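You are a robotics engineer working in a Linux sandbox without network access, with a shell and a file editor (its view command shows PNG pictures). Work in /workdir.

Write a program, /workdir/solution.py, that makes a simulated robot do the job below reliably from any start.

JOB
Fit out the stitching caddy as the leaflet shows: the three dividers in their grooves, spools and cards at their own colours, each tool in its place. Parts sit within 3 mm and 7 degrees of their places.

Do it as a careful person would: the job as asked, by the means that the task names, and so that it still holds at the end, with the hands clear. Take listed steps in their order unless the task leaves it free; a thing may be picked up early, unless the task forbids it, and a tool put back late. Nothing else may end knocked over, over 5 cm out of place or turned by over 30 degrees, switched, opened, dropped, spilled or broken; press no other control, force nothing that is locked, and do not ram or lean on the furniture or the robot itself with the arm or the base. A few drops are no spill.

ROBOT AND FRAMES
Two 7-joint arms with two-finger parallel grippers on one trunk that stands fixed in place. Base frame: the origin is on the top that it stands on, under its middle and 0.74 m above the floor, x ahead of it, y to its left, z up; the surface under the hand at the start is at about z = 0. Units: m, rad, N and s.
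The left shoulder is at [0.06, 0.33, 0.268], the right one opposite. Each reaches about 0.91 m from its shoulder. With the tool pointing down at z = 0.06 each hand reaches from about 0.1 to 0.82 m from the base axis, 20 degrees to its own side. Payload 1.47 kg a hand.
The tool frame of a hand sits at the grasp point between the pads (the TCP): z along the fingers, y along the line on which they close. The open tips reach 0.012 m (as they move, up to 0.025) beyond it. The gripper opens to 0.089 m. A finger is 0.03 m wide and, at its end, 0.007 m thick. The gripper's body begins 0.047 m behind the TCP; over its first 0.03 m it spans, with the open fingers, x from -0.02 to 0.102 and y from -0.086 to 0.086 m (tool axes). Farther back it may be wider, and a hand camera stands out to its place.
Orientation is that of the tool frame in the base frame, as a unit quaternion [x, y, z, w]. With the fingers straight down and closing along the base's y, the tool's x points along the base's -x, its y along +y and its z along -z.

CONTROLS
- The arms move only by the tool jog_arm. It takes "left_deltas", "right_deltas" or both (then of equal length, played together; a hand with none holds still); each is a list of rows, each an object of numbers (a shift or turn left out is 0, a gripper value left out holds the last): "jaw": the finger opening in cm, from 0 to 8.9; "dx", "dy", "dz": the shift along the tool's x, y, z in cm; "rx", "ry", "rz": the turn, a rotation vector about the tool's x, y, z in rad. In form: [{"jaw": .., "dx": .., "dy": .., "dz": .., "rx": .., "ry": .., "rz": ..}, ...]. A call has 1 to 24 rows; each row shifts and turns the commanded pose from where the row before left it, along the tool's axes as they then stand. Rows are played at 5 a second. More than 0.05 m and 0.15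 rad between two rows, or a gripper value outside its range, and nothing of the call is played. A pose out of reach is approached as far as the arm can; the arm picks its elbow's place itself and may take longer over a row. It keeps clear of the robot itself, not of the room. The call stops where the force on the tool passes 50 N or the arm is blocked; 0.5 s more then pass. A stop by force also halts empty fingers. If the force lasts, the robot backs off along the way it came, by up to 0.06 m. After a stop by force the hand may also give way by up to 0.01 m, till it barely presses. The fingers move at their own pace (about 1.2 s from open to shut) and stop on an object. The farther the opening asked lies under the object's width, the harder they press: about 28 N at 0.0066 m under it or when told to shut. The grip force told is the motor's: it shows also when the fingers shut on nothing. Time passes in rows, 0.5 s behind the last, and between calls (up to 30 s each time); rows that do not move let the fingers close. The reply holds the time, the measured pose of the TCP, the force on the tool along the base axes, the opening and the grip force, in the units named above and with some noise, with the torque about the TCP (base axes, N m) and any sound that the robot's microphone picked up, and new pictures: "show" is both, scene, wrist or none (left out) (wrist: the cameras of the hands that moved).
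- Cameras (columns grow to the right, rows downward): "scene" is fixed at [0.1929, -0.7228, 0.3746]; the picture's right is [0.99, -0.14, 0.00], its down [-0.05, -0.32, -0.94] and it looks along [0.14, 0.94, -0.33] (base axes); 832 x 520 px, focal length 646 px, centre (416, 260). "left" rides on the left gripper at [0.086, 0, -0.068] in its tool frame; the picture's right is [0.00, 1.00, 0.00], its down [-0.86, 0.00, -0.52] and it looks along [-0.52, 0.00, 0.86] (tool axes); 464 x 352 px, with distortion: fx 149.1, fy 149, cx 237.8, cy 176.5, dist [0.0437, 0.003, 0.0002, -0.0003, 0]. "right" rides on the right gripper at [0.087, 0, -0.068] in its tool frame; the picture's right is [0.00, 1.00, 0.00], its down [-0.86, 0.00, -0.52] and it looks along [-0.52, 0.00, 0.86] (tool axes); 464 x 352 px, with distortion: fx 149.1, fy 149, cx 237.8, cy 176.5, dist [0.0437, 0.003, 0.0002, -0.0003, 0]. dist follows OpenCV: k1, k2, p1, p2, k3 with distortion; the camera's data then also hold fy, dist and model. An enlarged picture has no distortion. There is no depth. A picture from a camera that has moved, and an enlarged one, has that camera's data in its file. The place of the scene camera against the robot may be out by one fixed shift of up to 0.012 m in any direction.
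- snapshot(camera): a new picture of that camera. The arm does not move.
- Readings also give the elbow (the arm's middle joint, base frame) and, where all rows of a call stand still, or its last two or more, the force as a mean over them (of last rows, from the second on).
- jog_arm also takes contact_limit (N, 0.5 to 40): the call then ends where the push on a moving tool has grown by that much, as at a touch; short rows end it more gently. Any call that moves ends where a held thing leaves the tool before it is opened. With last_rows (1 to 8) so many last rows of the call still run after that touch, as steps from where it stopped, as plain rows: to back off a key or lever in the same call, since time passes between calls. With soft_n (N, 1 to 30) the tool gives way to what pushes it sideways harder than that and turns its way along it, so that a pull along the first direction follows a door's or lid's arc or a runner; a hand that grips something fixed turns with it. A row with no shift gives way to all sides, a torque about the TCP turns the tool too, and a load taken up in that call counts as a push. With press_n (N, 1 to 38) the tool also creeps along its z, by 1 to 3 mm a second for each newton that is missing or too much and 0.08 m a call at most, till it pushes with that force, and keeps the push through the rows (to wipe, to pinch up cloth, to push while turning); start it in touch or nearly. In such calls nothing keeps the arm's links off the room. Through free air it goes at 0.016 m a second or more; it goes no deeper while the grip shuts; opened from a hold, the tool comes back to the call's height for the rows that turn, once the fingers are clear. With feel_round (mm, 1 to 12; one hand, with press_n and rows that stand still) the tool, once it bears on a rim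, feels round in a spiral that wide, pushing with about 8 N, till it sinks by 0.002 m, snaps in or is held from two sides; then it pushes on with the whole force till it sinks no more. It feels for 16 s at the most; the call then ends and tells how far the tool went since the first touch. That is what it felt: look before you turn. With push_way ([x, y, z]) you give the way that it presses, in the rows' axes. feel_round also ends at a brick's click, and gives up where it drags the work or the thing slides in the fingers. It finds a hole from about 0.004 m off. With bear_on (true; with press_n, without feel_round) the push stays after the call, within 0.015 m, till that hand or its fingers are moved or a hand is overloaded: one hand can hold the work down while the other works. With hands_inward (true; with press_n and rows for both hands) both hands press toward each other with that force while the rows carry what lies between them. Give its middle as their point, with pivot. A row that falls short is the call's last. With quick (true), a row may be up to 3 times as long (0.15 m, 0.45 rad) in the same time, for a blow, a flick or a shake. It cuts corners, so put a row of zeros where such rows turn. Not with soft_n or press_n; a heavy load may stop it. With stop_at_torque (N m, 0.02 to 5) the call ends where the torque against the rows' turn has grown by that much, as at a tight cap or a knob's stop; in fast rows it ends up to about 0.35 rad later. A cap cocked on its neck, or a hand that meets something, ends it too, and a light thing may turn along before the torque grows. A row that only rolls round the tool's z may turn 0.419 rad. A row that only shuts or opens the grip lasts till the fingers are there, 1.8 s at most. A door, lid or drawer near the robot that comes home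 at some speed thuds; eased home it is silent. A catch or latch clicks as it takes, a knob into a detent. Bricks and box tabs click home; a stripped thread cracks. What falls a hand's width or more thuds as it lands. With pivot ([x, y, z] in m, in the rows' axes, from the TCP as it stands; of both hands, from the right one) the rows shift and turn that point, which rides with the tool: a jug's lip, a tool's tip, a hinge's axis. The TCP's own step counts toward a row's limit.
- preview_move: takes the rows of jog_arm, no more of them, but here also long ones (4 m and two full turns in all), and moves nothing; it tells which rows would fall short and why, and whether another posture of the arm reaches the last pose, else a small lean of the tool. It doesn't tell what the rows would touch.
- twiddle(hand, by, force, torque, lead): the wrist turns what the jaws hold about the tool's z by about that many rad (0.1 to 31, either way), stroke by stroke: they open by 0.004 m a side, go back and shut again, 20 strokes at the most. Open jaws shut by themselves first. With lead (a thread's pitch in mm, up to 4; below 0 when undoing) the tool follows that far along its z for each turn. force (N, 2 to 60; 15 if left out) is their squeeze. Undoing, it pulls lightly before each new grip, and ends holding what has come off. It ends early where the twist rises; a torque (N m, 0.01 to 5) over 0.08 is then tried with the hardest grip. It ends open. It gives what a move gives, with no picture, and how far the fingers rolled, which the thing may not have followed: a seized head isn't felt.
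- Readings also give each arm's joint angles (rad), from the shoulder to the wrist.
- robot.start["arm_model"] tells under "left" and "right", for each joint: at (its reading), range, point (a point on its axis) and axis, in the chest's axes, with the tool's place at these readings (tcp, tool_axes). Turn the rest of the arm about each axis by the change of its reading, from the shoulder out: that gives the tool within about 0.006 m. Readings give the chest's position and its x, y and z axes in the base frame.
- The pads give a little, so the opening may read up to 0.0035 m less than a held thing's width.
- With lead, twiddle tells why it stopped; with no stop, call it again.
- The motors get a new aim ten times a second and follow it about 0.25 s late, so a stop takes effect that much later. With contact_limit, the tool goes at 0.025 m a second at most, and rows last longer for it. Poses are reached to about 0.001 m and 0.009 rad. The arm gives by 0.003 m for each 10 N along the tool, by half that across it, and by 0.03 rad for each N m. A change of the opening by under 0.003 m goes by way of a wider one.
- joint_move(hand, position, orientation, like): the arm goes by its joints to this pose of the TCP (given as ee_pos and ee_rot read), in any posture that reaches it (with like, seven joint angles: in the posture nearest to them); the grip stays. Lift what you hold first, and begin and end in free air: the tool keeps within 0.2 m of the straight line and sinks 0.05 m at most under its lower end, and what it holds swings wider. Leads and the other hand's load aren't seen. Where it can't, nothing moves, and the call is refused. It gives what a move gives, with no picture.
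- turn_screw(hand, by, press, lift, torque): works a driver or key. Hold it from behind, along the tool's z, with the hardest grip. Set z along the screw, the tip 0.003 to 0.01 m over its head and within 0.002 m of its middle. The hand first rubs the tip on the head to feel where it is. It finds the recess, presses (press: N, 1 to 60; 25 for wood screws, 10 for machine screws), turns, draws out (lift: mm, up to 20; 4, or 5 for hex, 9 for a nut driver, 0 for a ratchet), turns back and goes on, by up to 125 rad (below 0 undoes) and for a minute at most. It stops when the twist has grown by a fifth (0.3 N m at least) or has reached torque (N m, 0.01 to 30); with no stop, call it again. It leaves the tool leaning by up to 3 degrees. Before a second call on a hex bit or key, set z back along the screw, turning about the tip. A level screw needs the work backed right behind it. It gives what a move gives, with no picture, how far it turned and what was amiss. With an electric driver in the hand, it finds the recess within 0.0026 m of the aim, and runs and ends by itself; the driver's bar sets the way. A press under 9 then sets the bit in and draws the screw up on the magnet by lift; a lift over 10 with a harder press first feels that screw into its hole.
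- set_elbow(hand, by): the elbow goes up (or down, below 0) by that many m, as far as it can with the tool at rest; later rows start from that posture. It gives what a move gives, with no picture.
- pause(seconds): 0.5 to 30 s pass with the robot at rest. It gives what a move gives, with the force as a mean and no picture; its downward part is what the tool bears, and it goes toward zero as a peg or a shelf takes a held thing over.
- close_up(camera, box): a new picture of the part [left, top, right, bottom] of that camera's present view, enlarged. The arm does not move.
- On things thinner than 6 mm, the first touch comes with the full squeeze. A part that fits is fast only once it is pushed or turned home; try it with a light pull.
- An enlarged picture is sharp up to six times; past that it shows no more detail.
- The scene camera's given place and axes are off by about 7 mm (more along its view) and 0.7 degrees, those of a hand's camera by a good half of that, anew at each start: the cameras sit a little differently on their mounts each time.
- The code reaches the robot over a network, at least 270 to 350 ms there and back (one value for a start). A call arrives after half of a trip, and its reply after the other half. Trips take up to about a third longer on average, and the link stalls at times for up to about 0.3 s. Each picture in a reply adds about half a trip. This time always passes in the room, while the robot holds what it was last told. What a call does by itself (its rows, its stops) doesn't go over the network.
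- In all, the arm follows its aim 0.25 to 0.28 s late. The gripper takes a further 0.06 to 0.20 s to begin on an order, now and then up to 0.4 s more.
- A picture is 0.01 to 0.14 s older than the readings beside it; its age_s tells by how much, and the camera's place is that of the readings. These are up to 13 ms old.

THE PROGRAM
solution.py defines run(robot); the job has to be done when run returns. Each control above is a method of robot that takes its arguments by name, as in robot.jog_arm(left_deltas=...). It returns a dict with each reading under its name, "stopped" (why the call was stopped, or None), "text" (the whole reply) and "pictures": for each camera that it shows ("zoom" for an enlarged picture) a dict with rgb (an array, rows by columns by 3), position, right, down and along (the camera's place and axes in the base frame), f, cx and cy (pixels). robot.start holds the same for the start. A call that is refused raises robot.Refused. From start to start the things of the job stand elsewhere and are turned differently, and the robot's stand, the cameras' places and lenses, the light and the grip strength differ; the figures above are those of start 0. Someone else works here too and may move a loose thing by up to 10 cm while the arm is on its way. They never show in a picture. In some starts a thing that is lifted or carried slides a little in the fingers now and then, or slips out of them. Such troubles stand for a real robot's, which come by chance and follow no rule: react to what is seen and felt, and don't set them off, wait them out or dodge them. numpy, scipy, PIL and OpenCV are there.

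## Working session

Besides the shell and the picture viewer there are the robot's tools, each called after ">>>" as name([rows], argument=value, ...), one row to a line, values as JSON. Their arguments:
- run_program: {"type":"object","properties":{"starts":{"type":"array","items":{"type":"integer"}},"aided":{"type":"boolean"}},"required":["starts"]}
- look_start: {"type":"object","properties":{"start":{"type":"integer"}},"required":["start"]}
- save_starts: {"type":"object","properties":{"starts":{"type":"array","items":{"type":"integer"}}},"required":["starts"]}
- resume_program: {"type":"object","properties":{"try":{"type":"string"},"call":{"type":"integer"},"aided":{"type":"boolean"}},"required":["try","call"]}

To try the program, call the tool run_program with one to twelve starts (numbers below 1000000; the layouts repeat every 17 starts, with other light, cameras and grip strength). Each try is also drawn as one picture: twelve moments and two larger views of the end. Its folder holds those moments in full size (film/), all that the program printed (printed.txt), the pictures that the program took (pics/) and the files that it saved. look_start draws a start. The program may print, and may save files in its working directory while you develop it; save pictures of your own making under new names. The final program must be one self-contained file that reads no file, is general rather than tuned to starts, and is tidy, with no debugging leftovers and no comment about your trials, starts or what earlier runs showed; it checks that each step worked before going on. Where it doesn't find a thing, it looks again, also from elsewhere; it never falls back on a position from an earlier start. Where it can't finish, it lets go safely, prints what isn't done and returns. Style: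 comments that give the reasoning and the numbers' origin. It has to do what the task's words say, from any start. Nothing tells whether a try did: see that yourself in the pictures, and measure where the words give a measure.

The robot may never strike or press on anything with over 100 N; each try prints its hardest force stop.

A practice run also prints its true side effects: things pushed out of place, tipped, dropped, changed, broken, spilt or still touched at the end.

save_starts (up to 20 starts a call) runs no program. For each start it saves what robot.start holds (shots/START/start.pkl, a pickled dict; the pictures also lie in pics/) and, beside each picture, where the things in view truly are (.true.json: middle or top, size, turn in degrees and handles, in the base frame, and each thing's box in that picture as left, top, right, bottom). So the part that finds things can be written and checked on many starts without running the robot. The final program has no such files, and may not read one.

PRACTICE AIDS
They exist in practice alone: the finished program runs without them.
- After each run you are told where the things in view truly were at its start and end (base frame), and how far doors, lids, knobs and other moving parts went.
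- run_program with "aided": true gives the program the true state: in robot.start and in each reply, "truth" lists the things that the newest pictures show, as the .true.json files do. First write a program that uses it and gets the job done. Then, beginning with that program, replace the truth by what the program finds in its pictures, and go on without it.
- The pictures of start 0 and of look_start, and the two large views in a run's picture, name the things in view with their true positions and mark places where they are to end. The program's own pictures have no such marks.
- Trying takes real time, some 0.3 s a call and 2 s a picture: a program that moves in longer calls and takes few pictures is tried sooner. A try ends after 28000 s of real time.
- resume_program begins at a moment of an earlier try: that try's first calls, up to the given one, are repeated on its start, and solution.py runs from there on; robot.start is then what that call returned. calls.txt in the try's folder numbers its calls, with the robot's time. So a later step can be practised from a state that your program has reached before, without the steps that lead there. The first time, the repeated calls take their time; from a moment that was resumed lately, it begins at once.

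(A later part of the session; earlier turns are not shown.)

```bash
cd /workdir && cat dev/hooks.py dev/lib.py dev/build.sh dev/sumlog.py dev/ov.py dev/ed.py; ls runs/016_start0
```

```text
# ======================= development hooks (not part of the program) =======================
import pickle as _pk, time as _time, traceback as _tb, os as _os, builtins as _bi
_LOG=open('log.txt','w'); _REC=[]; _N=[0]; _T0=_time.process_time()
def _log(*a): _LOG.write(f'[{len(_REC)}] '+' '.join(str(x) for x in a)+'\n'); _LOG.flush()
def print(*a,**k): _log('PRINT',*a); (_bi.print(*a,**k) if not _QUIET or 'in place' not in str(a[0]) else None)
_QUIET=True
def _r(x,n=1,k=1000): return np.round(np.asarray(x,float)*k,n).tolist()
def _p(P): return f'{_r(P[:3,3])} rot {_r(np.degrees(rotation_of(P)),1,1)}'
class _Rec:
    def __init__(s,robot): s._r=robot; s.start=robot.start; s.Refused=robot.Refused
    def __getattr__(s,name):
        def call(**kw):
            try: r=getattr(s._r,name)(**kw)
            except s.Refused as e: _REC.append((name,kw,('refused',str(e)))); _log(name,'REFUSED',str(e)[:200]); raise
            c={k:v for k,v in r.items() if k not in('pictures','arm_model')}
            c['pictures']={k:{**p,'rgb':cv2.imencode('.png',np.asarray(p['rgb']))[1]} for k,p in (r.get('pictures') or {}).items()}
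            _REC.append((name,kw,c))
            if name=='close_up' and r.get('truth') and _JOB:
                for hh in _JOB[0].scene.hands.values():
                    if hh.part: t=min(r['truth'],key=lambda t:np.linalg.norm(np.array(t.get('centre',(9,9,9)))-hh.part.middle)); _log('  truth-belief',t['name'],_r(hh.tool[:3,:3].T@(t['centre']-hh.part.middle)),t['tilt'],round(math.degrees(tilt_of(hh.part.pose))))
            if name in('jog_arm','joint_move'):
                h=kw.get('hand') or ('left' if 'left_deltas' in kw else 'right')
                _log(name[:3],h[0],len(kw.get(h+'_deltas',[])),{k:v for k,v in kw.items() if k in('contact_limit','press_n','soft_n','feel_round')} or '','t',r['clock'],_r(r[h+'_ee_pos']),'F',r[h+'_wrist_force'],'o',_r(r[h+'_opening']),r[h+'_gripper_force'],'q7',r[h+'_joint angles'][6],('STOP '+r['stopped'][:(40 if 'as much as was asked' in r['stopped'] else 300)]) if r['stopped'] else '',('SOUND '+str(r['sound'])) if r.get('sound') else '')
                if 'feel_round' in kw or (r['stopped'] and 'as much as was asked' not in r['stopped']): _log('   TEXT',[l for l in r['text'].split('\n') if not l.startswith(('left','right','chest','clock'))])
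            elif name=='preview_move' and 'fall short' in r['text']: _log('preview',r['text'][:230].replace('\n',' '))
            return r
        return call
def _overlay(v,bodies,others,text):
    im=cv2.resize(v.rgb,None,fx=1.5,fy=1.5,interpolation=cv2.INTER_CUBIC)
    for b in bodies:
        P,_,sh=b.shape.all_edges(carry(inverse(b.pose),v.pose[:3,3])); P=carry(b.pose,P[sh]); px,ins=v.project(P)
        k=np.flatnonzero(ins); k=k[~v.hidden(P[k],{*bodies,*others})]
        for u in px[k]: cv2.circle(im,tuple(np.round(((u+0.5)*1.5-0.5)*8).astype(int)),7,(0,255,255),-1,cv2.LINE_AA,3)
    cv2.putText(im,text,(4,16),0,0.55,(255,0,0),2); return im
_FITS=[]; _SEARCHES=[]; _STATES=[]; _JOB=[]
_vinit=View.__init__
def _vi(s,*a,**k): _vinit(s,*a,**k); s.idx=len(_REC)-1
View.__init__=_vi
def _vd(v): return dict(idx=v.idx,cam=v.camera.pose.copy(),table=getattr(v.camera,'table',None),tool=v.fingers.pose,opening=float(np.abs(v.fingers.shape.corners[:8,1]).min()*2000))
def _state(sc): return dict(n=len(_REC),things=[(t.name,None if t.pose is None else t.pose.copy(),t.lost,getattr(t,'seated',None)) for t in [sc.caddy,sc.divider_rack,sc.card_rack,*sc.parts]],cams={k:(h.camera.pose.copy(),getattr(h.camera,'table',None),h.trim) for k,h in sc.hands.items()},views=[_vd(v) for v in sc.views])
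_lock=lock_on
def lock_on(views,thing,doubt,others=(),tries=4,**kw):
    P=thing.pose.copy(); q=_lock(views,thing,doubt,others,tries,**kw)
    if tries>1:
        name=getattr(thing,'name','trial'); _N[0]+=1
        _log(f'  fit#{_N[0]}',name,f'q={q:.2f}',f'col={colour_score(views,thing.shape,thing.pose[None],0.05)[0]:.2f}','moved',_p(inverse(P)@thing.pose))
        _FITS.append(dict(n=_N[0],name=name,q=q,start=P,pose=thing.pose.copy(),doubt=doubt,views=[_vd(v) for v in views],others=[(getattr(o,'name',''),o.pose.copy()) for o in others]))
        _os.makedirs('ov',exist_ok=True); cv2.imwrite(f'ov/{_N[0]:03d}.jpg',_overlay(views[-1],[thing],others,f'{_N[0]} {name} {q:.2f}')[:,:,::-1])
    return q
_search=search
def search(views,thing,*a,**k):
    r=_search(views,thing,*a,**k); _log('  search',thing.name,len(views),[(round(float(m),2),round(q,2),_r(carry(p,thing.shape.middle),0),round(math.degrees(tilt_of(p)))) for m,q,p in r[:4]],'cpu',round(_time.process_time()-_T0)); _SEARCHES.append(dict(n=len(_REC),name=thing.name,views=[_vd(v) for v in views],found=[tuple(f) for f in r],state=_state(_JOB[0].scene))); return r
def _wrap(cls,name,after=None,before=None):
    f=getattr(cls,name)
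    def g(self,*a,**k):
        if before: before(self,*a,**k)
        r=f(self,*a,**k)
        if after: after(self,r,*a,**k)
        return r
    setattr(cls,name,g)
_wrap(Scene,'calibrate',lambda s,r,h:_log('CAL',h.side,r,_p(h.camera.pose),'caddy',_p(s.caddy.pose)))
def _plan(s,r,p):
    r,f=r; k=r.start@r.grip.tool
    _log('PLAN',p.name,r.hand.side,round(r.cost,2),f.__name__,'pick',_r(k[:3,3],0),_r(r.hand.polar(k),2,1),'place',_r(r.place[:3,3],0),_r(r.hand.polar(r.place),2,1),'z',_r(k[:3,2],2,1),_r(r.place[:3,2],2,1),'gap',r.grip.gap,'cpu',round(_time.process_time()-_T0))
_wrap(Job,'choose',_plan,before=lambda s,p,*a:_STATES.append((p.name,_state(s.scene))))
_wrap(Job,'fit_in',before=lambda s,p:_log('=====',p.name,'cpu',round(_time.process_time()-_T0)))
_wrap(Job,'__init__',lambda s,r,*a:_JOB.append(s))
_wrap(Job,'sits',lambda s,r,p,*a:_log('SITS',p.name,r,_r(s.scene.off_seat(p)[0]),round(math.degrees(s.scene.off_seat(p)[1]),1)))
_wrap(Job,'sight',lambda s,r,h,*a:_log('  miss',_r(s.miss(h),2),'in hand',_p(h.in_hand@pose(axes=DOWN))))
_wrap(Job,'line_up',lambda s,r,h,*a:_log('  lined',_r(s.miss(h),2)))
_run=run
def run(robot):
    try: _run(_Rec(robot))
    except Exception: _log(_tb.format_exc()); _bi.print(_tb.format_exc()[-900:])
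    finally:
        st={k:v for k,v in robot.start.items()}
        _pk.dump((st,_REC),open('rec.pkl','wb')); _pk.dump((_FITS,_STATES),open('fits.pkl','wb')); _pk.dump(_SEARCHES,open('searches.pkl','wb')); _log('END cpu',round(_time.process_time()-_T0))
import pickle,glob,json,sys,re,time,os
for f in sorted(glob.glob('/workdir/src/*.py')): exec(compile(open(f).read(),f,'exec'))
from mont import mont
def draw(v,bodies,others=(),scale=2,col=(0,255,255),im=None):
    if im is None: im=cv2.resize(v.rgb,None,fx=scale,fy=scale,interpolation=cv2.INTER_CUBIC)
    for b in bodies:
        P,_,sh=b.shape.all_edges(carry(inverse(b.pose),v.pose[:3,3])); P=carry(b.pose,P[sh]); px,ins=v.project(P)
        k=np.flatnonzero(ins); k=k[~v.hidden(P[k],{*bodies,*others})]
        for u in px[k]: cv2.circle(im,tuple(np.round(((u+0.5)*scale-0.5)*8).astype(int)),6,col,-1,cv2.LINE_AA,3)
    return im
class Run:
    """Recorded run: views and states."""
    def __init__(s,name):
        s.start,s.rec=pickle.load(open(f'/workdir/runs/{name}/rec.pkl','rb')); s.fits,s.states=pickle.load(open(f'/workdir/runs/{name}/fits.pkl','rb')); s.name=name
    def view(s,d,cam=None):
        p=s.rec[d['idx']][2]['pictures']['zoom']; p={**p,'rgb':cv2.imdecode(p['rgb'],1)}
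        if cam is None: cam=Body(where=d['cam']); cam.table=d['table']
        v=View(p,cam); v.fingers=Body(gripper_shape(round(d['opening']),False),d['tool']); v.idx=d['idx']; return v
    def view_at(s,i,state=-1):
        side=s.rec[i][1]['camera']; cp,tb,_=s.states[state][1]['cams'][side]
        r=next(s.rec[k][2] for k in range(i,-1,-1) if isinstance(s.rec[k][2],dict) and side+'_opening' in s.rec[k][2])
        v=s.view(dict(idx=i,cam=cp,table=tb,opening=r[side+'_opening']*1000,tool=np.eye(4))); v.fingers.pose=v.told@inverse(CAMERA_SEAT); return v
    def job(s,k):
        class R: start=s.start; Refused=ValueError
        job=Job(R()); sc=job.scene; st=s.states[k][1]
        for t,(n,p,lost,seated) in zip([sc.caddy,sc.divider_rack,sc.card_rack,*sc.parts],st['things']): t.pose,t.lost=p,lost; t.seated=seated
        for side,h in sc.hands.items(): h.camera.pose,h.camera.table,h.trim=st['cams'][side]
        sc.views=[s.view(d,sc.hands[s.rec[d['idx']][1]['camera']].camera) for d in st['views']]
        s0=s.states[0][1]; keep=[(t,t.pose,t.lost) for t in sc.parts]
        for t,(n,p,lost,_) in zip(sc.parts,s0['things'][3:]): t.pose,t.lost=p,lost
        sc.mark_open_sight(sc.views)
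        for t,p,l in keep: t.pose,t.lost=p,l
        return job
#!/bin/bash
cd /workdir
if [ "$1" = final ]; then cat src/*.py > solution.py; else cat src/*.py dev/hooks.py > solution.py; fi
python3 -m pyflakes solution.py 2>/dev/null; python3 -m py_compile solution.py && wc -l solution.py; rm -rf __pycache__
import sys,re,glob
# one line a part: fits (q), entries, prints
for d in sys.argv[1:]:
  for f in sorted(glob.glob(f'runs/{d}*/log.txt')):
    print('##',f.split('/')[1]); line=''
    for l in open(f):
        n=l[:l.find(']')+1]
        if '=====' in l: 
            if line: print(line)
            line=n+' '.join(l.split()[2:-2])+':'
        elif 'PLAN' in l: line+=' '+re.search(r'(left|right) [\d.]+ \w+',l).group(0)
        elif 'fit#' in l and line:
            m=re.search(r'fit#(\d+) (.*) q=([-\d.]+)',l); line+=(' c' if m[2]=='caddy' else ' #'+m[1]+':')+m[3][-2:]
        elif 'lined' in l: line+=' L'+re.search(r'lined \[([^,]*, [^,]*)',l)[1].replace(' ','')
        elif 'STOP' in l: line+=' S('+re.search(r', ([-\d.]+)\] F',l)[1]+')'
        elif 'press_n' in l: line+=' W'
        elif 'SITS' in l: line+=' '+'/'.join(l.split()[-3:])
        elif '  search' in l and line: line+=' ?'
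        elif 'PRINT' in l: line+=' >'+l.split('PRINT')[1].split(':',1)[-1].strip()[:48]
        elif 'END' in l or 'Error' in l: line+=' '+l.strip()
    print(line)
import sys,cv2,glob
from mont import mont
d=sys.argv[1]; ids=[]
for a in sys.argv[2].split(','):
    ids+=list(range(int(a.split('-')[0]),int(a.split('-')[-1])+1))
ims=[cv2.imread(f'runs/{d}/ov/{i:03d}.jpg') for i in ids]; ims=[i[:,:,::-1] for i in ims if i is not None]
cols=int(sys.argv[3]) if len(sys.argv)>3 else 3
mont(ims,cols,'dev/a.png',min(1,1800/cols/696))
def edit(p,*pairs):
    p='/workdir/'+p; s=open(p).read()
    for a,b in pairs:
        assert s.count(a)>=1,(p,a)
        s=s.replace(a,b)
    open(p,'w').write(s)
def swap(p,start,end,new):
    p='/workdir/'+p; s=open(p).read(); a=s.index(start); b=s.index(end,a) if end else len(s)
    open(p,'w').write(s[:a]+new+s[b:])
calls.txt
film
film.png
fits.pkl
log.txt
ov
pics
printed.txt
rec.pkl
searches.pkl
solution.py
```

```bash
cd /workdir && python3 dev/sumlog.py 016 | cut -c1-420; df -h /workdir | tail -1; du -sh runs
```

```text
## 016_start0
[45]short divider: left 0.91 set_in #7:93 #8:84 c83 #10:97 c83 #12:91 L0.2,0.02 S(72.8) W S(46.3) c83 #14:91 True/0.6/0.6
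[75]short divider: right 1.78 set_in #15:92 #16:92 c85 #18:91 c76 #20:90 L0.57,-0.28 S(72.0) W S(46.3) c87 #22:78 True/0.4/0.1
[109]blue spool: left 1.78 set_in #23:91 #24:79 >the fingers did not get hold of it ? ? left 1.77 set_in #25:91 #26:93 c88 #28:86 c87 #30:85 L-0.67,-0.21 S(86.0) W S(62.5) c56 >it does not sit in its place ? ? ? ?
[245]green spool: left 1.6 set_in #32:95 #33:45 >it is not where it was ? ? ValueError: need at least one array to concatenate [284] END cpu 154
## 016_start1
[45]short divider: left 0.87 set_in #7:95 #8:94 >the fingers did not get hold of it ? ? ? ? right 10.11 hand_over #9:46 >it is not where it was ? ? ? ? left 3.62 set_in #10:81 #11:79 >the fingers did not get hold of it ? ? ? ? left 0.87 set_in #12:95 #13:97 >the fingers did not get hold of it ? ? ? >no hand can take it where it is >no hand can take it where it is >no hand can take it where it is >no hand can take it 
[304]short divider: left 1.3 set_in #14:98 #15:99 >the fingers did not get hold of it ? ? right 3.63 set_in #16:73 #17:67 >the fingers did not get hold of it ? ? right 3.65 set_in #18:71 #19:65 >it is not where it was ? ? right 3.54 set_in #20:73 #21:77 c90 #23:86 c86 #25:88 L-0.12,0.22 S(78.5) W S(68.1) W S(66.3) W S(65.4) c86 #27:37 c88 #29:18 #30:82 c76 #32:81 L0.93,-1.68 S(78.5) W S(75.4) W S(65.3) W S(63.8) c78 
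[654]blue spool: left 0.03 set_in #49:89 #50:88 c89 #52:90 c88 #54:93 L-0.0,0.35 S(62.0) c68 #56:91 True/0.7/0.1
[679]green spool: left 3.19 set_in #57:91 #58:86 c85 #60:83 c80 #62:81 L0.2,-0.16 S(59.7) c63 #64:90 True/1.6/0.3
[707]yellow spool: left 0.74 set_in #65:97 #66:85 >the fingers did not get hold of it ? ValueError: need at least one array to concatenate [727] END cpu 1685
## 016_start12
[45]short divider: left 0.89 set_in #7:90 #8:94 >the fingers did not get hold of it ? ? ? ? ? ? ? right 9.44 hand_over #9:55 >it is not where it was ? ? ? ? ? ? ? ? ? ? left 6.34 hand_over #10:37 >it is not where it was ? ? right 7.87 hand_over #11:40 >it is not where it was ? ? right 8.9 hand_over #12:45 >it is not where it was ? ? >no hand can take it where it is >no hand can take it where it is >no hand can take i
[431]short divider: >no hand can take it where it is >no hand can take it where it is >no hand can take it where it is >no hand can take it where it is >no hand can take it where it is >no hand can take it where it is >no hand can take it where it is >no hand can take it where it is
[431]blue spool: right 0.1 set_in #13:86 #14:88 c83 #16:77 #17:76 c81 #19:79 L0.31,0.63 S(62.0) c76 #21:88 True/0.9/0.1
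[458]green spool: left 1.59 set_in #22:93 #23:85 >the fingers did not get hold of it ? ? left 1.59 set_in #24:90 #25:88 c89 #27:90 c78 #29:85 L-0.26,-0.53 S(62.4) c57 >it does not sit in its place ? ? ? ?
[592]yellow spool: left 0.55 set_in #31:92 #32:88 c87 #34:78 c82 #36:84 L0.16,-0.24 S(60.8) c71 #38:86 True/0.8/0.0
[616]red spool: left 1.62 set_in #39:93 #40:88 c79 #42:91 c80 #44:84 L-0.05,-0.61 S(62.5) c74 #46:80 True/1.1/0.1
[640]teal card: right 0.08 set_in #47:92 #48:92 c81 #50:93 c78 #52:78 L1.14,-0.03 S(76.1) W S(68.4) c72 #54:88 True/0.2/0.3
[669]orange card: right 0.1 set_in #55:88 #56:93 c87 #58:97 c88 #60:90 L-0.32,-0.26 S(75.0) W S(68.4) c79 #62:50 False/0.9/0.4 >it does not sit in its place ? ? ? ? ? ? ? ? ? ? ? ? ? ? ? ? ? ? ? ? >the orange card is nowhere to be seen ? ? ? ? ? ? ? ? ? ? ? ? ? ? ? ? ? ? ? ? >the orange card is nowhere to be seen ? ? ? ? ? ? ? ? ? ? ? ? ? ? ? ? ? ? ? ? >the orange card is nowhere to be seen ? ? ? ? ? ? ? ? ? ? ? ? ? 
[2654]purple card: right 0.04 set_in #63:92 #64:88 >the fingers did not get hold of it ? ? right 0.04 set_in #65:93 #66:93 c83 #68:96 c79 #70:74 #71:77 L-0.04,0.13 S(67.8) c72 #73:87 True/0.6/0.3
[2724]pink card: right 0.12 set_in #74:90 #75:93 c87 #77:95 c81 #79:87 L0.33,-0.31 S(68.4) c74 #81:79 True/0.8/0.2
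[2749]thimble: right 0.53 set_in #82:67 #83:73 >the fingers did not get hold of it ? ? right 0.53 set_in #84:67 #85:74 c77 #87:92 c76 #89:88 L-0.21,0.65 S(58.4) c80 #91:74 True/0.6/0.4
[2818]needle case: right 2.34 set_in #92:86 #93:87 c82 #95:97 c82 #97:92 L-0.23,0.48 S(92.3) W S(79.8) c80 #99:91 True/0.4/0.4
[2845]pincushion: left 1.84 set_in #100:00 #101:99 c80 #103:91 c82 #105:88 L-0.1,0.52 S(52.2) c69 #107:97 True/1.0/0.0
[2891]handle divider: left 1.63 set_in #108:90 #109:91 c84 #111:88 c77 #113:85 L0.1,-0.26 S(117.4) W S(94.0) W S(93.1) W S(92.9) c82 #115:00 c82 #117:87 True/0.5/0.1 >short divider, short divider, orange card [2933] END cpu 2791
## 016_start2
[45]short divider: left 0.9 set_in #7:94 #8:92 c80 #10:89 c78 #12:86 L-0.11,-0.34 S(45.8) c80 #14:79 True/0.6/0.6
[76]short divider: left 1.33 set_in #15:93 #16:90 >the fingers did not get hold of it ? ? >no hand can take it where it is >no hand can take it where it is >no hand can take it where it is >no hand can take it where it is >no hand can take it where it is >no hand can take it where it is >no hand can take it where it is
[120]blue spool: left 2.06 set_in #17:87 #18:89 c83 #20:85 c84 #22:85 L-0.57,0.09 S(62.4) c56 >it does not sit in its place ? ? ? ? ? ? ? ? ? ? ? ? ? ? ? ? ? >the blue spool is nowhere to be seen ? ? ? ? ? ? ? ? ? ? ? ? ? ? ? >the blue spool is nowhere to be seen ? ? ? ? ? ? ? ? ? ? ? ? ? >the blue spool is nowhere to be seen ? ? ? ? ? ? ? ? ? ? ? ? ? ? ? >the blue spool is nowhere to be seen ? ? ? ? ? ? ? ? ? ?
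[1200]green spool: left 1.58 set_in #24:87 #25:90 c86 #27:86 c83 #29:78 L0.03,-0.68 S(60.7) c53 >it does not sit in its place ? ? ? ?
[1288]yellow spool: left 1.76 set_in #31:87 #32:84 c63 #34:82 c63 #36:78 #37:79 L-0.14,-0.52 S(60.1) c63 #39:79 True/0.9/0.3
[1312]red spool: left 1.59 set_in #40:87 #41:89 c78 #43:87 c68 #45:76 #46:79 L-0.09,-0.38 S(62.0) c64 #48:78 True/1.1/0.1
[1336]teal card: left 0.08 set_in #49:85 #50:90 c82 #52:94 c77 #54:86 L-0.12,0.22 S(66.9) c77 #56:77 True/0.3/0.2
[1361]orange card: right 0.11 set_in #57:90 #58:58 >it is not where it was ? ? ? right 0.11 set_in #59:92 #60:84 c85 #62:98 c89 #64:90 L0.31,-0.17 S(67.5) c80 #66:96 True/0.7/0.2
[1440]purple card: right 0.04 set_in #67:94 #68:92 c88 #70:97 c82 #72:93 L0.26,-0.59 S(69.3) c68 #74:91 True/0.5/0.4
[1470]pink card: right 0.12 set_in #75:89 #76:83 >the fingers did not get hold of it ? ? right 0.13 set_in #77:89 #78:84 >the fingers did not get hold of it ? ? right 0.13 set_in #79:84 #80:81 c88 #82:97 c78 #84:92 L-0.56,0.15 S(75.6) W S(68.0) c74 #86:90 True/0.7/0.4
[1584]thimble: right 3.11 set_in #87:75 #88:73 c83 #90:96 c82 #92:91 L0.55,-0.31 S(60.4) c71 #94:90 True/1.1/0.3
[1628]needle case: left 1.45 set_in #95:76 #96:74 c75 #98:82 c78 #100:84 L0.14,0.39 S(78.7) c68 #102:92 True/1.0/0.7
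[1662]pincushion: left 1.19 set_in #103:99 #104:97 S(112.1) >it slipped out of the fingers ? ? left 1.24 set_in #105:00 #106:99 c82 #108:75 #109:84 c79 #111:74 #112:77 L-0.15,-0.5 S(50.7) c57 >it does not sit in its place ? ? ? ?
[1799]handle divider: right 2.39 set_in #114:86 #115:90 >the fingers did not get hold of it ? ? ? ? ? ? ? ? ValueError: need at least one array to concatenate [1921] END cpu 1597
## 016_start5
[45]short divider: left 1.16 set_in #6:90 #7:88 >the fingers did not get hold of it ? ? >no hand can take it where it is >no hand can take it where it is >no hand can take it where it is >no hand can take it where it is >no hand can take it where it is >no hand can take it where it is >no hand can take it where it is
[89]short divider: left 1.68 set_in #8:89 #9:91 c80 #11:86 c77 #13:83 L-0.08,-0.25 S(46.5) c83 #15:81 True/0.1/0.5
[120]blue spool: left 1.2 set_in #16:82 #17:78 c77 #19:77 #20:79 c80 #22:74 #23:75 L-0.01,-0.31 W W W c76 #25:19 c80 #27:75 #28:75 c80 #30:78 #31:78 L-3.93,3.11 W W W c73 #33:11 c78 #35:78 #36:78 c85 #38:79 L0.33,0.4 S(60.8) c64 #40:86 True/1.1/0.1
[182]green spool: left 2.26 set_in #41:89 #42:85 >the fingers did not get hold of it ? ? left 2.3 set_in #43:87 #44:89 >the fingers did not get hold of it ? ? left 2.27 set_in #45:89 #46:91 c88 #48:87 c88 #50:87 L-0.1,-0.09 S(61.3) c57 >it does not sit in its place ? ? ? ?
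[357]yellow spool: left 3.48 set_in #52:84 #53:74 c78 #55:38 #56:74 c72 #58:65 #59:69 L0.12,0.56 S(67.2) c62 #61:87 True/1.0/0.4
[382]red spool: left 2.4 set_in #62:96 #63:88 c76 #65:74 #66:78 c61 #68:73 #69:74 L-0.57,0.04 S(83.0) W S(58.4) c54 >it does not sit in its place ? ? ? ?
[472]teal card: right 0.26 set_in #71:93 #72:93 >it slipped out of the fingers S(77.9) ? ? right 0.27 set_in #73:96 #74:95 c85 #76:95 c81 #78:82 L0.28,0.41 S(76.3) W c73 #80:91 True/1.6/4.6
[549]orange card: left 0.53 set_in #81:89 #82:88 c88 #84:89 c82 #86:86 L0.35,0.97 S(68.1) c74 #88:84 True/0.5/0.4
[580]purple card: left 0.29 set_in #89:89 #90:91 c89 #92:94 c88 #94:85 L-0.08,-0.29 S(68.0) c75 #96:83 True/0.4/0.1
[607]pink card: left 3.43 set_in #97:94 #98:88 >the fingers did not get hold of it ? ? left 3.53 set_in #99:94 #100:86 c86 #102:94 c78 #104:86 L-0.45,-1.15 S(72.0) c73 #106:84 True/0.3/0.2
[681]thimble: left 2.44 set_in #107:75 #108:43 >it is not where it was ? ? ? ValueError: need at least one array to concatenate [731] END cpu 530
## 016_start9
[46]short divider: left 0.75 set_in #7:90 #8:90 c83 #10:89 c80 #12:89 L0.62,0.02 S(72.8) W S(46.6) c81 #14:83 True/0.6/0.3
[79]short divider: right 1.49 set_in #15:88 #16:91 c77 #18:84 c77 #20:88 L0.26,0.16 S(48.1) c78 #22:77 True/0.5/0.4
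[108]blue spool: left 1.67 set_in #23:88 #24:83 c82 #26:73 #27:78 c78 #29:79 L0.43,0.49 S(61.3) c68 #31:87 True/0.9/0.3
[133]green spool: left 2.1 set_in #32:89 #33:89 c87 #35:84 c82 #37:83 L0.4,-0.38 S(62.1) c65 #39:90 True/1.0/0.1
[157]yellow spool: left 1.94 set_in #40:94 #41:81 c80 #43:75 #44:74 c82 #46:81 L0.03,-0.21 S(60.4) c72 #48:91 True/1.3/0.2
[184]red spool: left 1.56 set_in #49:94 #50:93 c82 #52:90 c87 #54:82 L0.22,0.36 S(62.5) c71 #56:93 True/1.0/0.2
[208]teal card: right 3.31 set_in #57:89 #58:84 c77 #60:79 c83 #62:79 L-0.28,-0.13 S(68.8) c72 #64:78 True/0.9/0.5
[233]orange card: right 1.56 set_in #65:86 #66:82 c79 #68:85 c76 #70:83 L-0.21,-0.22 S(68.1) c71 #72:84 True/0.4/0.1
[258]purple card: right 4.51 set_in #73:89 #74:88 c80 #76:88 c77 #78:84 L-0.34,0.1 S(74.6) c58 >it does not sit in its place ? ? ? ?
[347]pink card: right 3.01 set_in #80:89 #81:83 c74 #83:89 c74 #85:88 L-0.05,-0.4 S(74.5) c74 #87:81 True/0.4/0.1
[374]thimble: left 2.58 set_in #88:58 >it is not where it was ? ? left 2.58 set_in #89:61 >it is not where it was ? ? left 2.58 set_in #90:58 >it is not where it was ? ? left 2.58 set_in #91:60 >it is not where it was ? ? left 2.58 set_in #92:61 >it is not where it was ? ? left 2.58 set_in #93:66 #94:73 c86 #96:87 c84 #98:94 L0.31,-0.33 S(57.2) c76 #100:90 True/0.4/0.4
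[600]needle case: right 0.43 set_in #101:92 #102:75 c75 #104:80 c75 #106:83 L0.09,0.44 S(79.2) c66 #108:80 True/0.7/0.4
[627]pincushion: left 2.7 set_down #109:00 #110:99 S(38.0) ? ? right 1.39 set_in #111:99 #112:99 c71 #114:80 c72 #116:81 L-0.02,-0.45 S(53.8) c57 >it does not sit in its place ? ? ? ? ? ? >the caddy is nowhere to be seen ? ? ? ? ? ? >the caddy is nowhere to be seen ? ? ? ? ? ? >the caddy is nowhere to be seen ? ? ? ? ? ? >the caddy is nowhere to be seen ? ? ? ?
/dev/vda        252G  3.5G   78G   5% /
1.9G	runs
```

```bash
cd /workdir && for s in 0 1 2 5 12; do echo "## $s"; grep -B4 "did not get hold" runs/016_start$s/log.txt | grep -v "fit#" | cut -c1-170 | head -24; done
```

```text
## 0
[118] jog l 4  t 233.0 [308.9, 256.3, 77.5] F [-0.3, -0.5, 0.5] o 41.0 0.1 q7 -0.695  
[120] jog l 9 {'contact_limit': 3} t 236.3 [307.0, 258.9, 52.7] F [0.4, 0.5, -0.2] o 41.0 0.0 q7 -0.702  
[121] jog l 1  t 237.4 [307.9, 256.4, 77.2] F [-0.3, 0.0, 0.8] o 41.0 0.0 q7 -0.689  
[121] PRINT blue spool: the fingers did not get hold of it
## 1
[54] jog l 4  t 118.2 [433.0, 112.7, 63.4] F [0.5, 0.6, 0.8] o 16.8 0.1 q7 -1.061  
[56] jog l 10 {'contact_limit': 3} t 121.8 [428.3, 114.7, 40.9] F [-0.7, 0.1, -0.3] o 16.4 0.1 q7 -1.066  
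[57] jog l 1  t 123.0 [432.8, 113.7, 62.6] F [0.2, -0.8, 0.0] o 16.4 0.1 q7 -1.063  
[57] PRINT short divider: the fingers did not get hold of it
--
[187] jog l 3  t 531.0 [443.9, 127.2, 64.4] F [-0.8, -0.8, 0.5] o 17.2 0.0 q7 -1.602  
[189] jog l 10 {'contact_limit': 3} t 534.5 [434.8, 118.0, 44.2] F [-0.1, -0.4, -0.2] o 17.2 0.1 q7 -1.651  
[190] jog l 1  t 535.7 [444.0, 127.7, 64.5] F [-0.5, 0.1, -0.4] o 17.2 0.0 q7 -1.599  
[190] PRINT short divider: the fingers did not get hold of it
--
[255] jog l 4  t 734.9 [432.0, 110.8, 63.3] F [0.5, 0.4, -1.1] o 16.6 0.1 q7 -1.077  
[257] jog l 11 {'contact_limit': 3} t 738.7 [428.9, 116.0, 39.2] F [0.5, -0.5, 0.2] o 16.6 0.0 q7 -1.087  
[258] jog l 1  t 739.8 [432.6, 110.9, 63.4] F [0.1, 0.1, -0.2] o 16.6 0.0 q7 -1.073  
[258] PRINT short divider: the fingers did not get hold of it
--
[312] jog l 4  t 898.4 [429.4, -54.9, 65.5] F [0.4, -0.3, 0.2] o 17.3 0.0 q7 -0.768  
[314] jog l 11 {'contact_limit': 3} t 902.3 [431.0, -50.4, 36.5] F [0.8, 0.3, -0.2] o 17.3 0.1 q7 -0.768  
[315] jog l 1  t 903.3 [428.4, -53.3, 66.7] F [0.0, 0.4, -0.7] o 17.3 0.1 q7 -0.778  
[315] PRINT short divider: the fingers did not get hold of it
--
[356] jog r 4  t 1015.3 [442.9, -75.8, 68.1] F [0.5, -0.3, 1.0] o 16.7 0.0 q7 1.337  
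[358] jog r 12 {'contact_limit': 3} t 1019.9 [433.4, -61.8, 41.5] F [0.0, -1.0, -0.7] o 16.7 0.0 q7 1.257  
[359] jog r 1  t 1020.9 [441.9, -74.8, 68.5] F [0.0, -0.2, 0.0] o 16.7 0.1 q7 1.34  
[359] PRINT short divider: the fingers did not get hold of it
## 2
[84] jog l 4  t 168.0 [430.2, -52.4, 63.8] F [-0.3, -0.9, -0.2] o 16.8 0.0 q7 -0.764  
[86] jog l 10 {'contact_limit': 3} t 171.7 [429.2, -51.3, 36.6] F [-0.1, -0.3, -0.2] o 16.8 0.0 q7 -0.78  
[87] jog l 1  t 173.5 [430.9, -52.9, 63.0] F [-0.3, -0.4, 0.8] o 16.8 0.0 q7 -0.773  
[87] PRINT short divider: the fingers did not get hold of it
--
[1478] jog r 4  t 2535.7 [259.9, -201.9, 81.9] F [-0.2, 0.2, -0.7] o 12.8 0.0 q7 0.49  
[1480] jog r 9 {'contact_limit': 3} t 2539.2 [257.3, -203.9, 60.2] F [-0.2, 0.2, 0.7] o 12.8 0.1 q7 0.487  
[1481] jog r 1  t 2540.3 [260.2, -201.2, 83.2] F [-0.1, -0.5, -0.5] o 12.8 0.1 q7 0.49  
[1481] PRINT pink card: the fingers did not get hold of it
--
[1522] jog r 4  t 2609.4 [255.8, -203.9, 82.3] F [0.3, -0.5, 0.3] o 12.6 0.1 q7 0.483  
[1524] jog r 10 {'contact_limit': 3} t 2613.0 [259.2, -200.7, 62.0] F [0.5, -1.0, -0.5] o 12.6 0.0 q7 0.489  
[1525] jog r 1  t 2614.0 [254.2, -204.0, 82.1] F [-0.1, -0.6, -0.2] o 12.6 0.1 q7 0.485  
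[1525] PRINT pink card: the fingers did not get hold of it
--
[1808] jog r 4  t 3126.1 [476.8, 27.8, 112.6] F [-0.3, -0.3, -0.6] o 17.0 0.0 q7 -0.857  
[1810] jog r 12 {'contact_limit': 3} t 3130.2 [475.0, 31.2, 82.4] F [-0.1, 0.3, -0.7] o 17.0 0.1 q7 -0.85  
[1811] jog r 1  t 3131.2 [477.6, 25.7, 111.8] F [0.3, -1.0, -0.2] o 17.0 0.0 q7 -0.867  
[1811] PRINT handle divider: the fingers did not get hold of it
## 5
[53] jog l 4  t 107.7 [432.0, 412.2, 65.0] F [0.3, 0.5, 0.4] o 16.4 0.1 q7 1.358  
[55] jog l 10 {'contact_limit': 3} t 111.2 [427.7, 413.0, 36.7] F [-0.8, 0.2, -0.3] o 16.4 0.1 q7 1.382  
[56] jog l 1  t 112.2 [431.6, 410.7, 65.5] F [0.0, 0.1, 0.0] o 16.4 0.0 q7 1.361  
[56] PRINT short divider: the fingers did not get hold of it
--
[190] jog l 4  t 423.2 [203.1, 527.7, 76.0] F [0.3, -0.5, -0.5] o 40.4 0.1 q7 -0.387  
[192] jog l 10 {'contact_limit': 3} t 426.7 [208.9, 527.5, 52.5] F [-0.8, 0.0, -0.2] o 40.4 0.0 q7 -0.372  
[193] jog l 1  t 427.7 [202.6, 527.8, 76.1] F [0.0, 0.3, -0.5] o 40.4 0.2 q7 -0.387  
[193] PRINT green spool: the fingers did not get hold of it
--
[234] jog l 4  t 499.6 [207.1, 526.9, 75.3] F [0.2, 1.1, -0.4] o 41.1 0.0 q7 -0.562  
[236] jog l 9 {'contact_limit': 3} t 502.8 [207.9, 526.8, 52.0] F [-0.1, 0.5, -0.1] o 41.1 0.1 q7 -0.562  
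[237] jog l 1  t 503.8 [207.2, 526.7, 75.8] F [-0.2, -0.2, 1.1] o 41.1 0.1 q7 -0.562  
[237] PRINT green spool: the fingers did not get hold of it
--
[615] jog l 4  t 1155.4 [269.9, 98.9, 86.7] F [-0.3, 0.2, 1.0] o 12.8 0.1 q7 0.534  
[617] jog l 9 {'contact_limit': 3} t 1158.7 [263.3, 95.3, 61.7] F [-0.8, 0.7, 0.1] o 12.8 0.0 q7 0.525  
[618] jog l 1  t 1159.8 [269.5, 98.1, 86.6] F [-1.0, 0.4, -1.1] o 12.8 0.0 q7 0.536  
[618] PRINT pink card: the fingers did not get hold of it
## 12
[54] jog l 4  t 119.3 [431.0, 114.7, 65.6] F [0.3, -0.2, 0.5] o 16.4 0.0 q7 -1.059  
[56] jog l 10 {'contact_limit': 3} t 123.0 [430.5, 112.5, 36.9] F [-0.2, 0.4, -0.1] o 16.4 0.1 q7 -1.063  
[57] jog l 1  t 124.1 [431.0, 115.0, 65.8] F [-0.5, -0.4, 0.5] o 16.4 0.0 q7 -1.063  
[57] PRINT short divider: the fingers did not get hold of it
--
[467] jog l 4  t 1334.0 [374.7, 223.4, 75.1] F [-0.3, 0.8, -0.1] o 40.8 0.1 q7 -0.7  
[469] jog l 9 {'contact_limit': 3} t 1337.5 [371.8, 219.6, 55.1] F [0.1, 0.0, -0.5] o 40.8 0.0 q7 -0.686  
[470] jog l 1  t 1338.6 [374.4, 224.1, 73.7] F [-0.1, 1.0, 0.2] o 40.8 0.0 q7 -0.703  
[470] PRINT green spool: the fingers did not get hold of it
--
[2662] jog r 4  t 5495.3 [261.2, -157.3, 83.5] F [-0.7, 0.6, -0.5] o 13.9 0.0 q7 0.634  
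[2664] jog r 9 {'contact_limit': 3} t 5498.8 [256.3, -156.9, 59.7] F [0.9, -0.2, 0.3] o 13.9 0.0 q7 0.644  
[2665] jog r 1  t 5499.9 [261.4, -156.3, 83.9] F [0.6, 0.3, -0.2] o 13.9 0.0 q7 0.634  
[2665] PRINT purple card: the fingers did not get hold of it
--
[2757] jog r 4  t 5673.2 [419.3, -277.6, 59.1] F [1.4, -0.3, -1.1] o 28.8 0.1 q7 -0.117  
[2759] jog r 11 {'contact_limit': 3} t 5677.7 [421.5, -282.3, 29.2] F [0.1, -0.4, -0.3] o 28.8 0.0 q7 -0.134  
[2760] jog r 1  t 5678.8 [418.8, -277.6, 59.0] F [-0.3, -0.6, 0.3] o 28.8 0.1 q7 -0.115  
[2760] PRINT thimble: the fingers did not get hold of it
```

```bash
cd /workdir && sed -n 1,75p runs/016_start1/log.txt | cut -c1-230
```

```text
[1] jog l 1  t 1.5 [405.5, 223.2, 283.6] F [0.0, -0.3, -0.2] o 88.8 0.2 q7 -2.361  
[2] jog r 1  t 2.5 [483.3, -95.4, 262.6] F [0.1, -0.7, 0.3] o 88.5 0.1 q7 -2.634  
[3] joi r 0  t 6.8 [389.7, -249.6, 310.0] F [-0.3, -0.5, 0.1] o 88.5 0.0 q7 0.227  
[8] joi l 0  t 12.7 [390.1, 250.3, 310.1] F [0.3, 0.1, -0.3] o 88.8 0.0 q7 0.239  
[13] joi l 0  t 17.4 [391.7, 499.1, 309.2] F [0.2, 0.5, -0.7] o 88.8 0.1 q7 -0.464  
[18] joi r 0  t 21.8 [391.2, -2.4, 310.1] F [-0.2, -0.7, 0.4] o 88.5 0.0 q7 0.78  
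[22]   search caddy 16 [(0.21, 0.71, [258.0, 19.0, 20.0], 0), (0.03, 0.21, [502.0, -83.0, 20.0], 0), (0.03, 0.16, [489.0, -58.0, 20.0], 0), (0.02, 0.14, [479.0, -33.0, 20.0], 0)] cpu 9
[23] joi r 0  t 35.5 [252.8, -599.5, 330.2] F [-0.9, -0.3, 0.0] o 88.5 0.1 q7 0.002  
[24] joi l 0  t 38.9 [254.1, 25.7, 259.7] F [0.7, -0.7, 0.0] o 88.8 0.1 q7 -0.014  
[26] jog l 10  t 42.1 [251.2, 10.7, 179.7] F [-0.6, -0.2, 0.5] o 88.8 0.0 q7 -1.248  
[27]   fit#1 trial q=0.94 col=0.41 moved [-5.8, -5.6, -1.0] rot [-0.6, -0.3, 0.1]
[29] jog l 10  t 46.6 [264.4, 12.8, 200.2] F [0.9, -0.2, 0.1] o 88.8 0.1 q7 -0.014  
[30]   fit#2 trial q=0.95 col=0.45 moved [-1.3, -5.2, -1.2] rot [-0.2, -0.4, 0.1]
[32] jog l 10  t 50.8 [267.1, 23.1, 180.3] F [-0.5, 0.6, 0.8] o 88.8 0.2 q7 1.22  
[33]   fit#3 trial q=0.94 col=0.44 moved [-0.4, -0.7, -1.4] rot [0.4, 0.0, 0.1]
[33] CAL left 0.9449758456390321 [-1.9, -1.0, -1.8] rot [-0.2, -0.4, -0.0] caddy [257.1, 23.8, 0.0] rot [0.0, -0.0, -110.5]
[34] jog l 1  t 54.6 [266.6, 21.9, 219.1] F [0.6, -0.4, 0.0] o 88.8 0.0 q7 1.215  
[35] joi l 0  t 57.8 [253.2, 599.9, 330.0] F [0.2, -0.4, 0.7] o 88.8 0.1 q7 0.002  
[36] joi r 0  t 61.1 [236.1, -14.9, 260.4] F [0.3, -0.4, -0.3] o 88.5 0.1 q7 -0.01  
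[38] jog r 10  t 64.2 [268.2, 21.2, 179.8] F [0.0, 0.4, 0.5] o 88.5 0.1 q7 1.251  
[39]   fit#4 trial q=0.93 col=0.48 moved [-1.9, 2.8, 2.1] rot [0.5, 0.2, -0.1]
[41] jog r 10  t 68.4 [264.0, 33.3, 200.9] F [0.2, 0.1, 0.0] o 88.5 0.1 q7 -0.021  
[42]   fit#5 trial q=0.92 col=0.43 moved [-3.7, -0.6, 2.3] rot [0.1, 0.7, -0.1]
[44] jog r 10  t 72.9 [250.5, 30.8, 179.9] F [-0.4, -0.5, 0.3] o 88.5 0.0 q7 -1.29  
[45]   fit#6 trial q=0.95 col=0.39 moved [-0.7, -2.9, 2.1] rot [-0.4, 0.2, -0.1]
[45] CAL right 0.9298705262274997 [0.5, -0.4, 2.9] rot [-0.4, 0.1, -0.0] caddy [257.4, 24.3, 0.0] rot [0.0, 0.0, -110.6]
[45]   search card rack 16 [(0.51, 0.9, [294.0, -179.0, 5.0], 0), (0.33, 0.62, [450.0, -67.0, 5.0], 0), (0.24, 0.43, [452.0, 128.0, 5.0], 0), (0.22, 0.45, [331.0, -179.0, 5.0], 0)] cpu 25
[45]   search divider rack 16 [(0.63, 0.91, [452.0, 30.0, 4.0], 0), (0.45, 0.66, [452.0, 48.0, 4.0], 0), (0.42, 0.66, [452.0, 9.0, 4.0], 0), (0.34, 0.57, [452.0, 82.0, 4.0], 0)] cpu 38
[45]   search blue spool 16 [(0.56, 0.92, [298.0, 203.0, 20.0], 0), (0.55, 0.92, [298.0, 203.0, 20.0], 0), (0.05, 0.28, [242.0, 94.0, 20.0], 0), (0.04, 0.23, [303.0, 213.0, 20.0], 0)] cpu 40
[45]   search green spool 16 [(0.65, 0.95, [120.0, 227.0, 20.0], 0), (0.1, 0.42, [560.0, -17.0, 20.0], 0), (0.06, 0.37, [562.0, 8.0, 20.0], 0), (0.04, 0.36, [252.0, 134.0, 20.0], 0)] cpu 42
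[45]   search yellow spool 16 [(0.68, 0.92, [206.0, 225.0, 20.0], 0), (0.21, 0.45, [354.0, -166.0, 20.0], 0), (0.07, 0.21, [472.0, 156.0, 20.0], 0), (0.05, 0.24, [311.0, 71.0, 20.0], 0)] cpu 43
[45]   search red spool 16 [(0.6, 0.9, [275.0, 326.0, 20.0], 0), (0.16, 0.42, [556.0, -100.0, 20.0], 0), (0.12, 0.39, [552.0, -140.0, 20.0], 0), (0.1, 0.42, [560.0, -18.0, 20.0], 0)] cpu 45
[45]   search teal card 16 [(0.29, 0.91, [330.0, -156.0, 23.0], 0), (0.07, 0.5, [574.0, -26.0, 23.0], 0), (0.06, 0.46, [201.0, -53.0, 23.0], 0), (0.05, 0.34, [186.0, -48.0, 23.0], 0)] cpu 46
[45]   search orange card 16 [(0.32, 0.93, [330.0, -202.0, 23.0], 0), (0.07, 0.47, [198.0, -10.0, 23.0], 0), (0.04, 0.41, [218.0, 117.0, 23.0], 0), (0.03, 0.45, [199.0, 67.0, 23.0], 0)] cpu 48
[45]   search purple card 16 [(0.34, 0.92, [258.0, -156.0, 23.0], 0), (0.07, 0.39, [253.0, -73.0, 23.0], 0)] cpu 49
[45]   search pink card 16 [(0.31, 0.93, [258.0, -202.0, 23.0], 0), (0.05, 0.34, [275.0, -43.0, 23.0], 0), (0.03, 0.22, [306.0, 548.0, 23.0], 0), (0.02, 0.19, [294.0, 492.0, 23.0], 0)] cpu 51
[45]   search thimble 16 [(0.44, 0.97, [262.0, -254.0, 11.0], 0), (0.17, 0.53, [102.0, 365.0, 11.0], 0), (0.16, 0.53, [100.0, -291.0, 11.0], 0), (0.13, 0.45, [64.0, -275.0, 11.0], 0)] cpu 53
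[45]   search needle case 16 [(0.6, 0.99, [82.0, -99.0, 34.0], 0), (0.05, 0.32, [96.0, -79.0, 33.0], 0), (0.02, 0.16, [121.0, -114.0, 34.0], 0)] cpu 54
[45]   search pincushion 16 [(0.73, 1.0, [27.0, 85.0, 24.0], 0), (0.73, 1.0, [27.0, 85.0, 24.0], 0), (0.04, 0.17, [380.0, -348.0, 24.0], 0), (0.03, 0.23, [287.0, 316.0, 24.0], 0)] cpu 56
[45] ===== short divider cpu 56
[46] jog r 2  t 104.6 [251.2, 29.7, 220.5] F [-1.2, -0.1, -0.4] o 88.5 0.1 q7 -1.281  
[47] joi r 0  t 107.8 [251.2, -597.8, 330.9] F [0.8, -0.1, 0.3] o 88.5 0.1 q7 0.003  
[48] joi l 0  t 110.5 [371.5, 146.1, 259.4] F [-0.4, -0.6, 0.5] o 88.8 0.1 q7 0.0  
[50] PLAN short divider left 0.87 set_in pick [429.0, 114.0, 39.0] [-0.53, 0.43, -1.04] place [271.0, 60.0, 47.0] [-0.91, 0.34, 0.55] z [-0.0, 0.0, -1.0] [0.0, 0.0, -1.0] gap 0.011 cpu 57
[51] jog l 1  t 113.3 [371.7, 147.4, 259.2] F [-0.2, -0.9, -0.3] o 16.5 0.1 q7 -0.002  
[52] jog l 8  t 115.7 [378.9, 111.8, 134.5] F [0.1, -0.4, 0.0] o 16.5 0.1 q7 -0.956  
[53]   fit#7 short divider q=0.95 col=0.23 moved [0.1, -0.1, -0.0] rot [-0.0, -0.0, 0.0]
[54] jog l 4  t 118.2 [433.0, 112.7, 63.4] F [0.5, 0.6, 0.8] o 16.8 0.1 q7 -1.061  
[55]   fit#8 short divider q=0.94 col=0.14 moved [-0.0, -0.0, 0.0] rot [-0.0, 0.0, -0.0]
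[56] jog l 10 {'contact_limit': 3} t 121.8 [428.3, 114.7, 40.9] F [-0.7, 0.1, -0.3] o 16.4 0.1 q7 -1.066  
[57] jog l 1  t 123.0 [432.8, 113.7, 62.6] F [0.2, -0.8, 0.0] o 16.4 0.1 q7 -1.063  
[57] PRINT short divider: the fingers did not get hold of it
[58] jog l 2  t 124.3 [433.3, 114.6, 133.4] F [0.2, 0.2, 0.7] o 16.4 0.1 q7 -1.049  
[59] jog l 2  t 125.5 [433.2, 114.6, 201.0] F [1.3, -1.4, 0.3] o 16.4 0.2 q7 -1.044  
[60] joi l 0  t 127.7 [372.4, 150.2, 260.5] F [-0.3, 0.7, 1.0] o 16.4 0.0 q7 -0.009  
[62] jog l 10  t 130.9 [428.6, 103.0, 180.1] F [0.0, 0.5, 0.0] o 16.4 0.0 q7 -1.274  
[63] jog l 1  t 133.0 [428.4, 103.2, 180.1] F [0.0, -0.3, -0.6] o 88.8 0.1 q7 -1.272  
[69] jog l 10  t 138.4 [438.8, 109.5, 199.4] F [-0.3, 0.9, 0.8] o 88.8 0.1 q7 -0.009  
[75] jog l 10  t 143.6 [437.4, 121.9, 179.4] F [0.0, 0.1, 0.0] o 88.8 0.0 q7 1.279  
[79]   search short divider 12 [(0.41, 0.69, [290.0, -161.0, 4.0], 89), (0.29, 0.59, [471.0, 126.0, 0.0], 90), (0.29, 0.48, [430.0, 123.0, 16.0], 48), (0.27, 0.87, [429.0, 113.0, 15.0], 2)] cpu 154
[80] jog l 1  t 176.6 [438.1, 124.9, 217.8] F [0.4, -0.3, -1.5] o 88.8 0.0 q7 1.269  
[81] joi l 0  t 179.5 [253.7, 598.9, 329.1] F [-0.4, -0.3, -0.5] o 88.8 0.0 q7 -0.002  
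[82] joi r 0  t 182.3 [349.6, -116.8, 259.7] F [-0.9, -0.7, 0.3] o 88.5 0.2 q7 -0.002  
[84] jog r 10  t 185.5 [299.2, -166.8, 180.6] F [-0.5, -0.1, -0.7] o 88.5 0.0 q7 1.134  
[87] jog r 10  t 189.3 [298.6, -153.7, 200.3] F [-0.7, -0.4, -0.8] o 88.5 0.0 q7 0.016  
[90] jog r 10  t 193.0 [287.2, -149.8, 180.4] F [-0.3, -0.5, 0.0] o 88.5 0.1 q7 -1.112  
[91]   search short divider 3 [(0.3, 0.62, [289.0, -200.0, 7.0], 91), (0.16, 0.33, [301.0, -149.0, 16.0], 14), (0.14, 0.33, [289.0, -146.0, 14.0], 0), (0.13, 0.28, [289.0, -186.0, 10.0], 90)] cpu 180
[92] jog r 2  t 220.7 [288.6, -148.3, 221.5] F [-0.4, 0.2, 0.4] o 88.5 0.1 q7 -1.11  
[93] joi r 0  t 223.8 [250.7, -598.2, 331.0] F [0.2, -0.3, 0.2] o 88.5 0.0 q7 -0.002  
[94] joi l 0  t 226.4 [383.6, 168.5, 259.4] F [-0.6, 0.7, -0.9] o 88.8 0.1 q7 0.0  
[96] jog l 10  t 230.3 [467.9, 115.9, 179.1] F [0.2, 0.3, -0.4] o 88.8 0.0 q7 -1.276  
[99] jog l 10  t 234.1 [479.3, 123.3, 199.4] F [0.3, 0.2, -0.9] o 88.8 0.0 q7 -0.01  
[102] jog l 10  t 237.9 [476.3, 135.4, 179.9] F [-0.2, -0.3, -0.7] o 88.8 0.1 q7 1.278  
[103]   search short divider 3 [(0.25, 0.46, [428.0, 113.0, 27.0], 28), (0.24, 0.51, [472.0, 123.0, 6.0], 88), (0.24, 0.48, [472.0, 123.0, 7.0], 90), (0.24, 0.41, [432.0, 124.0, 18.0], 57)] cpu 212
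[104] jog l 1  t 269.6 [475.6, 134.8, 200.4] F [-0.1, 0.3, 0.2] o 88.8 0.1 q7 1.278  
```

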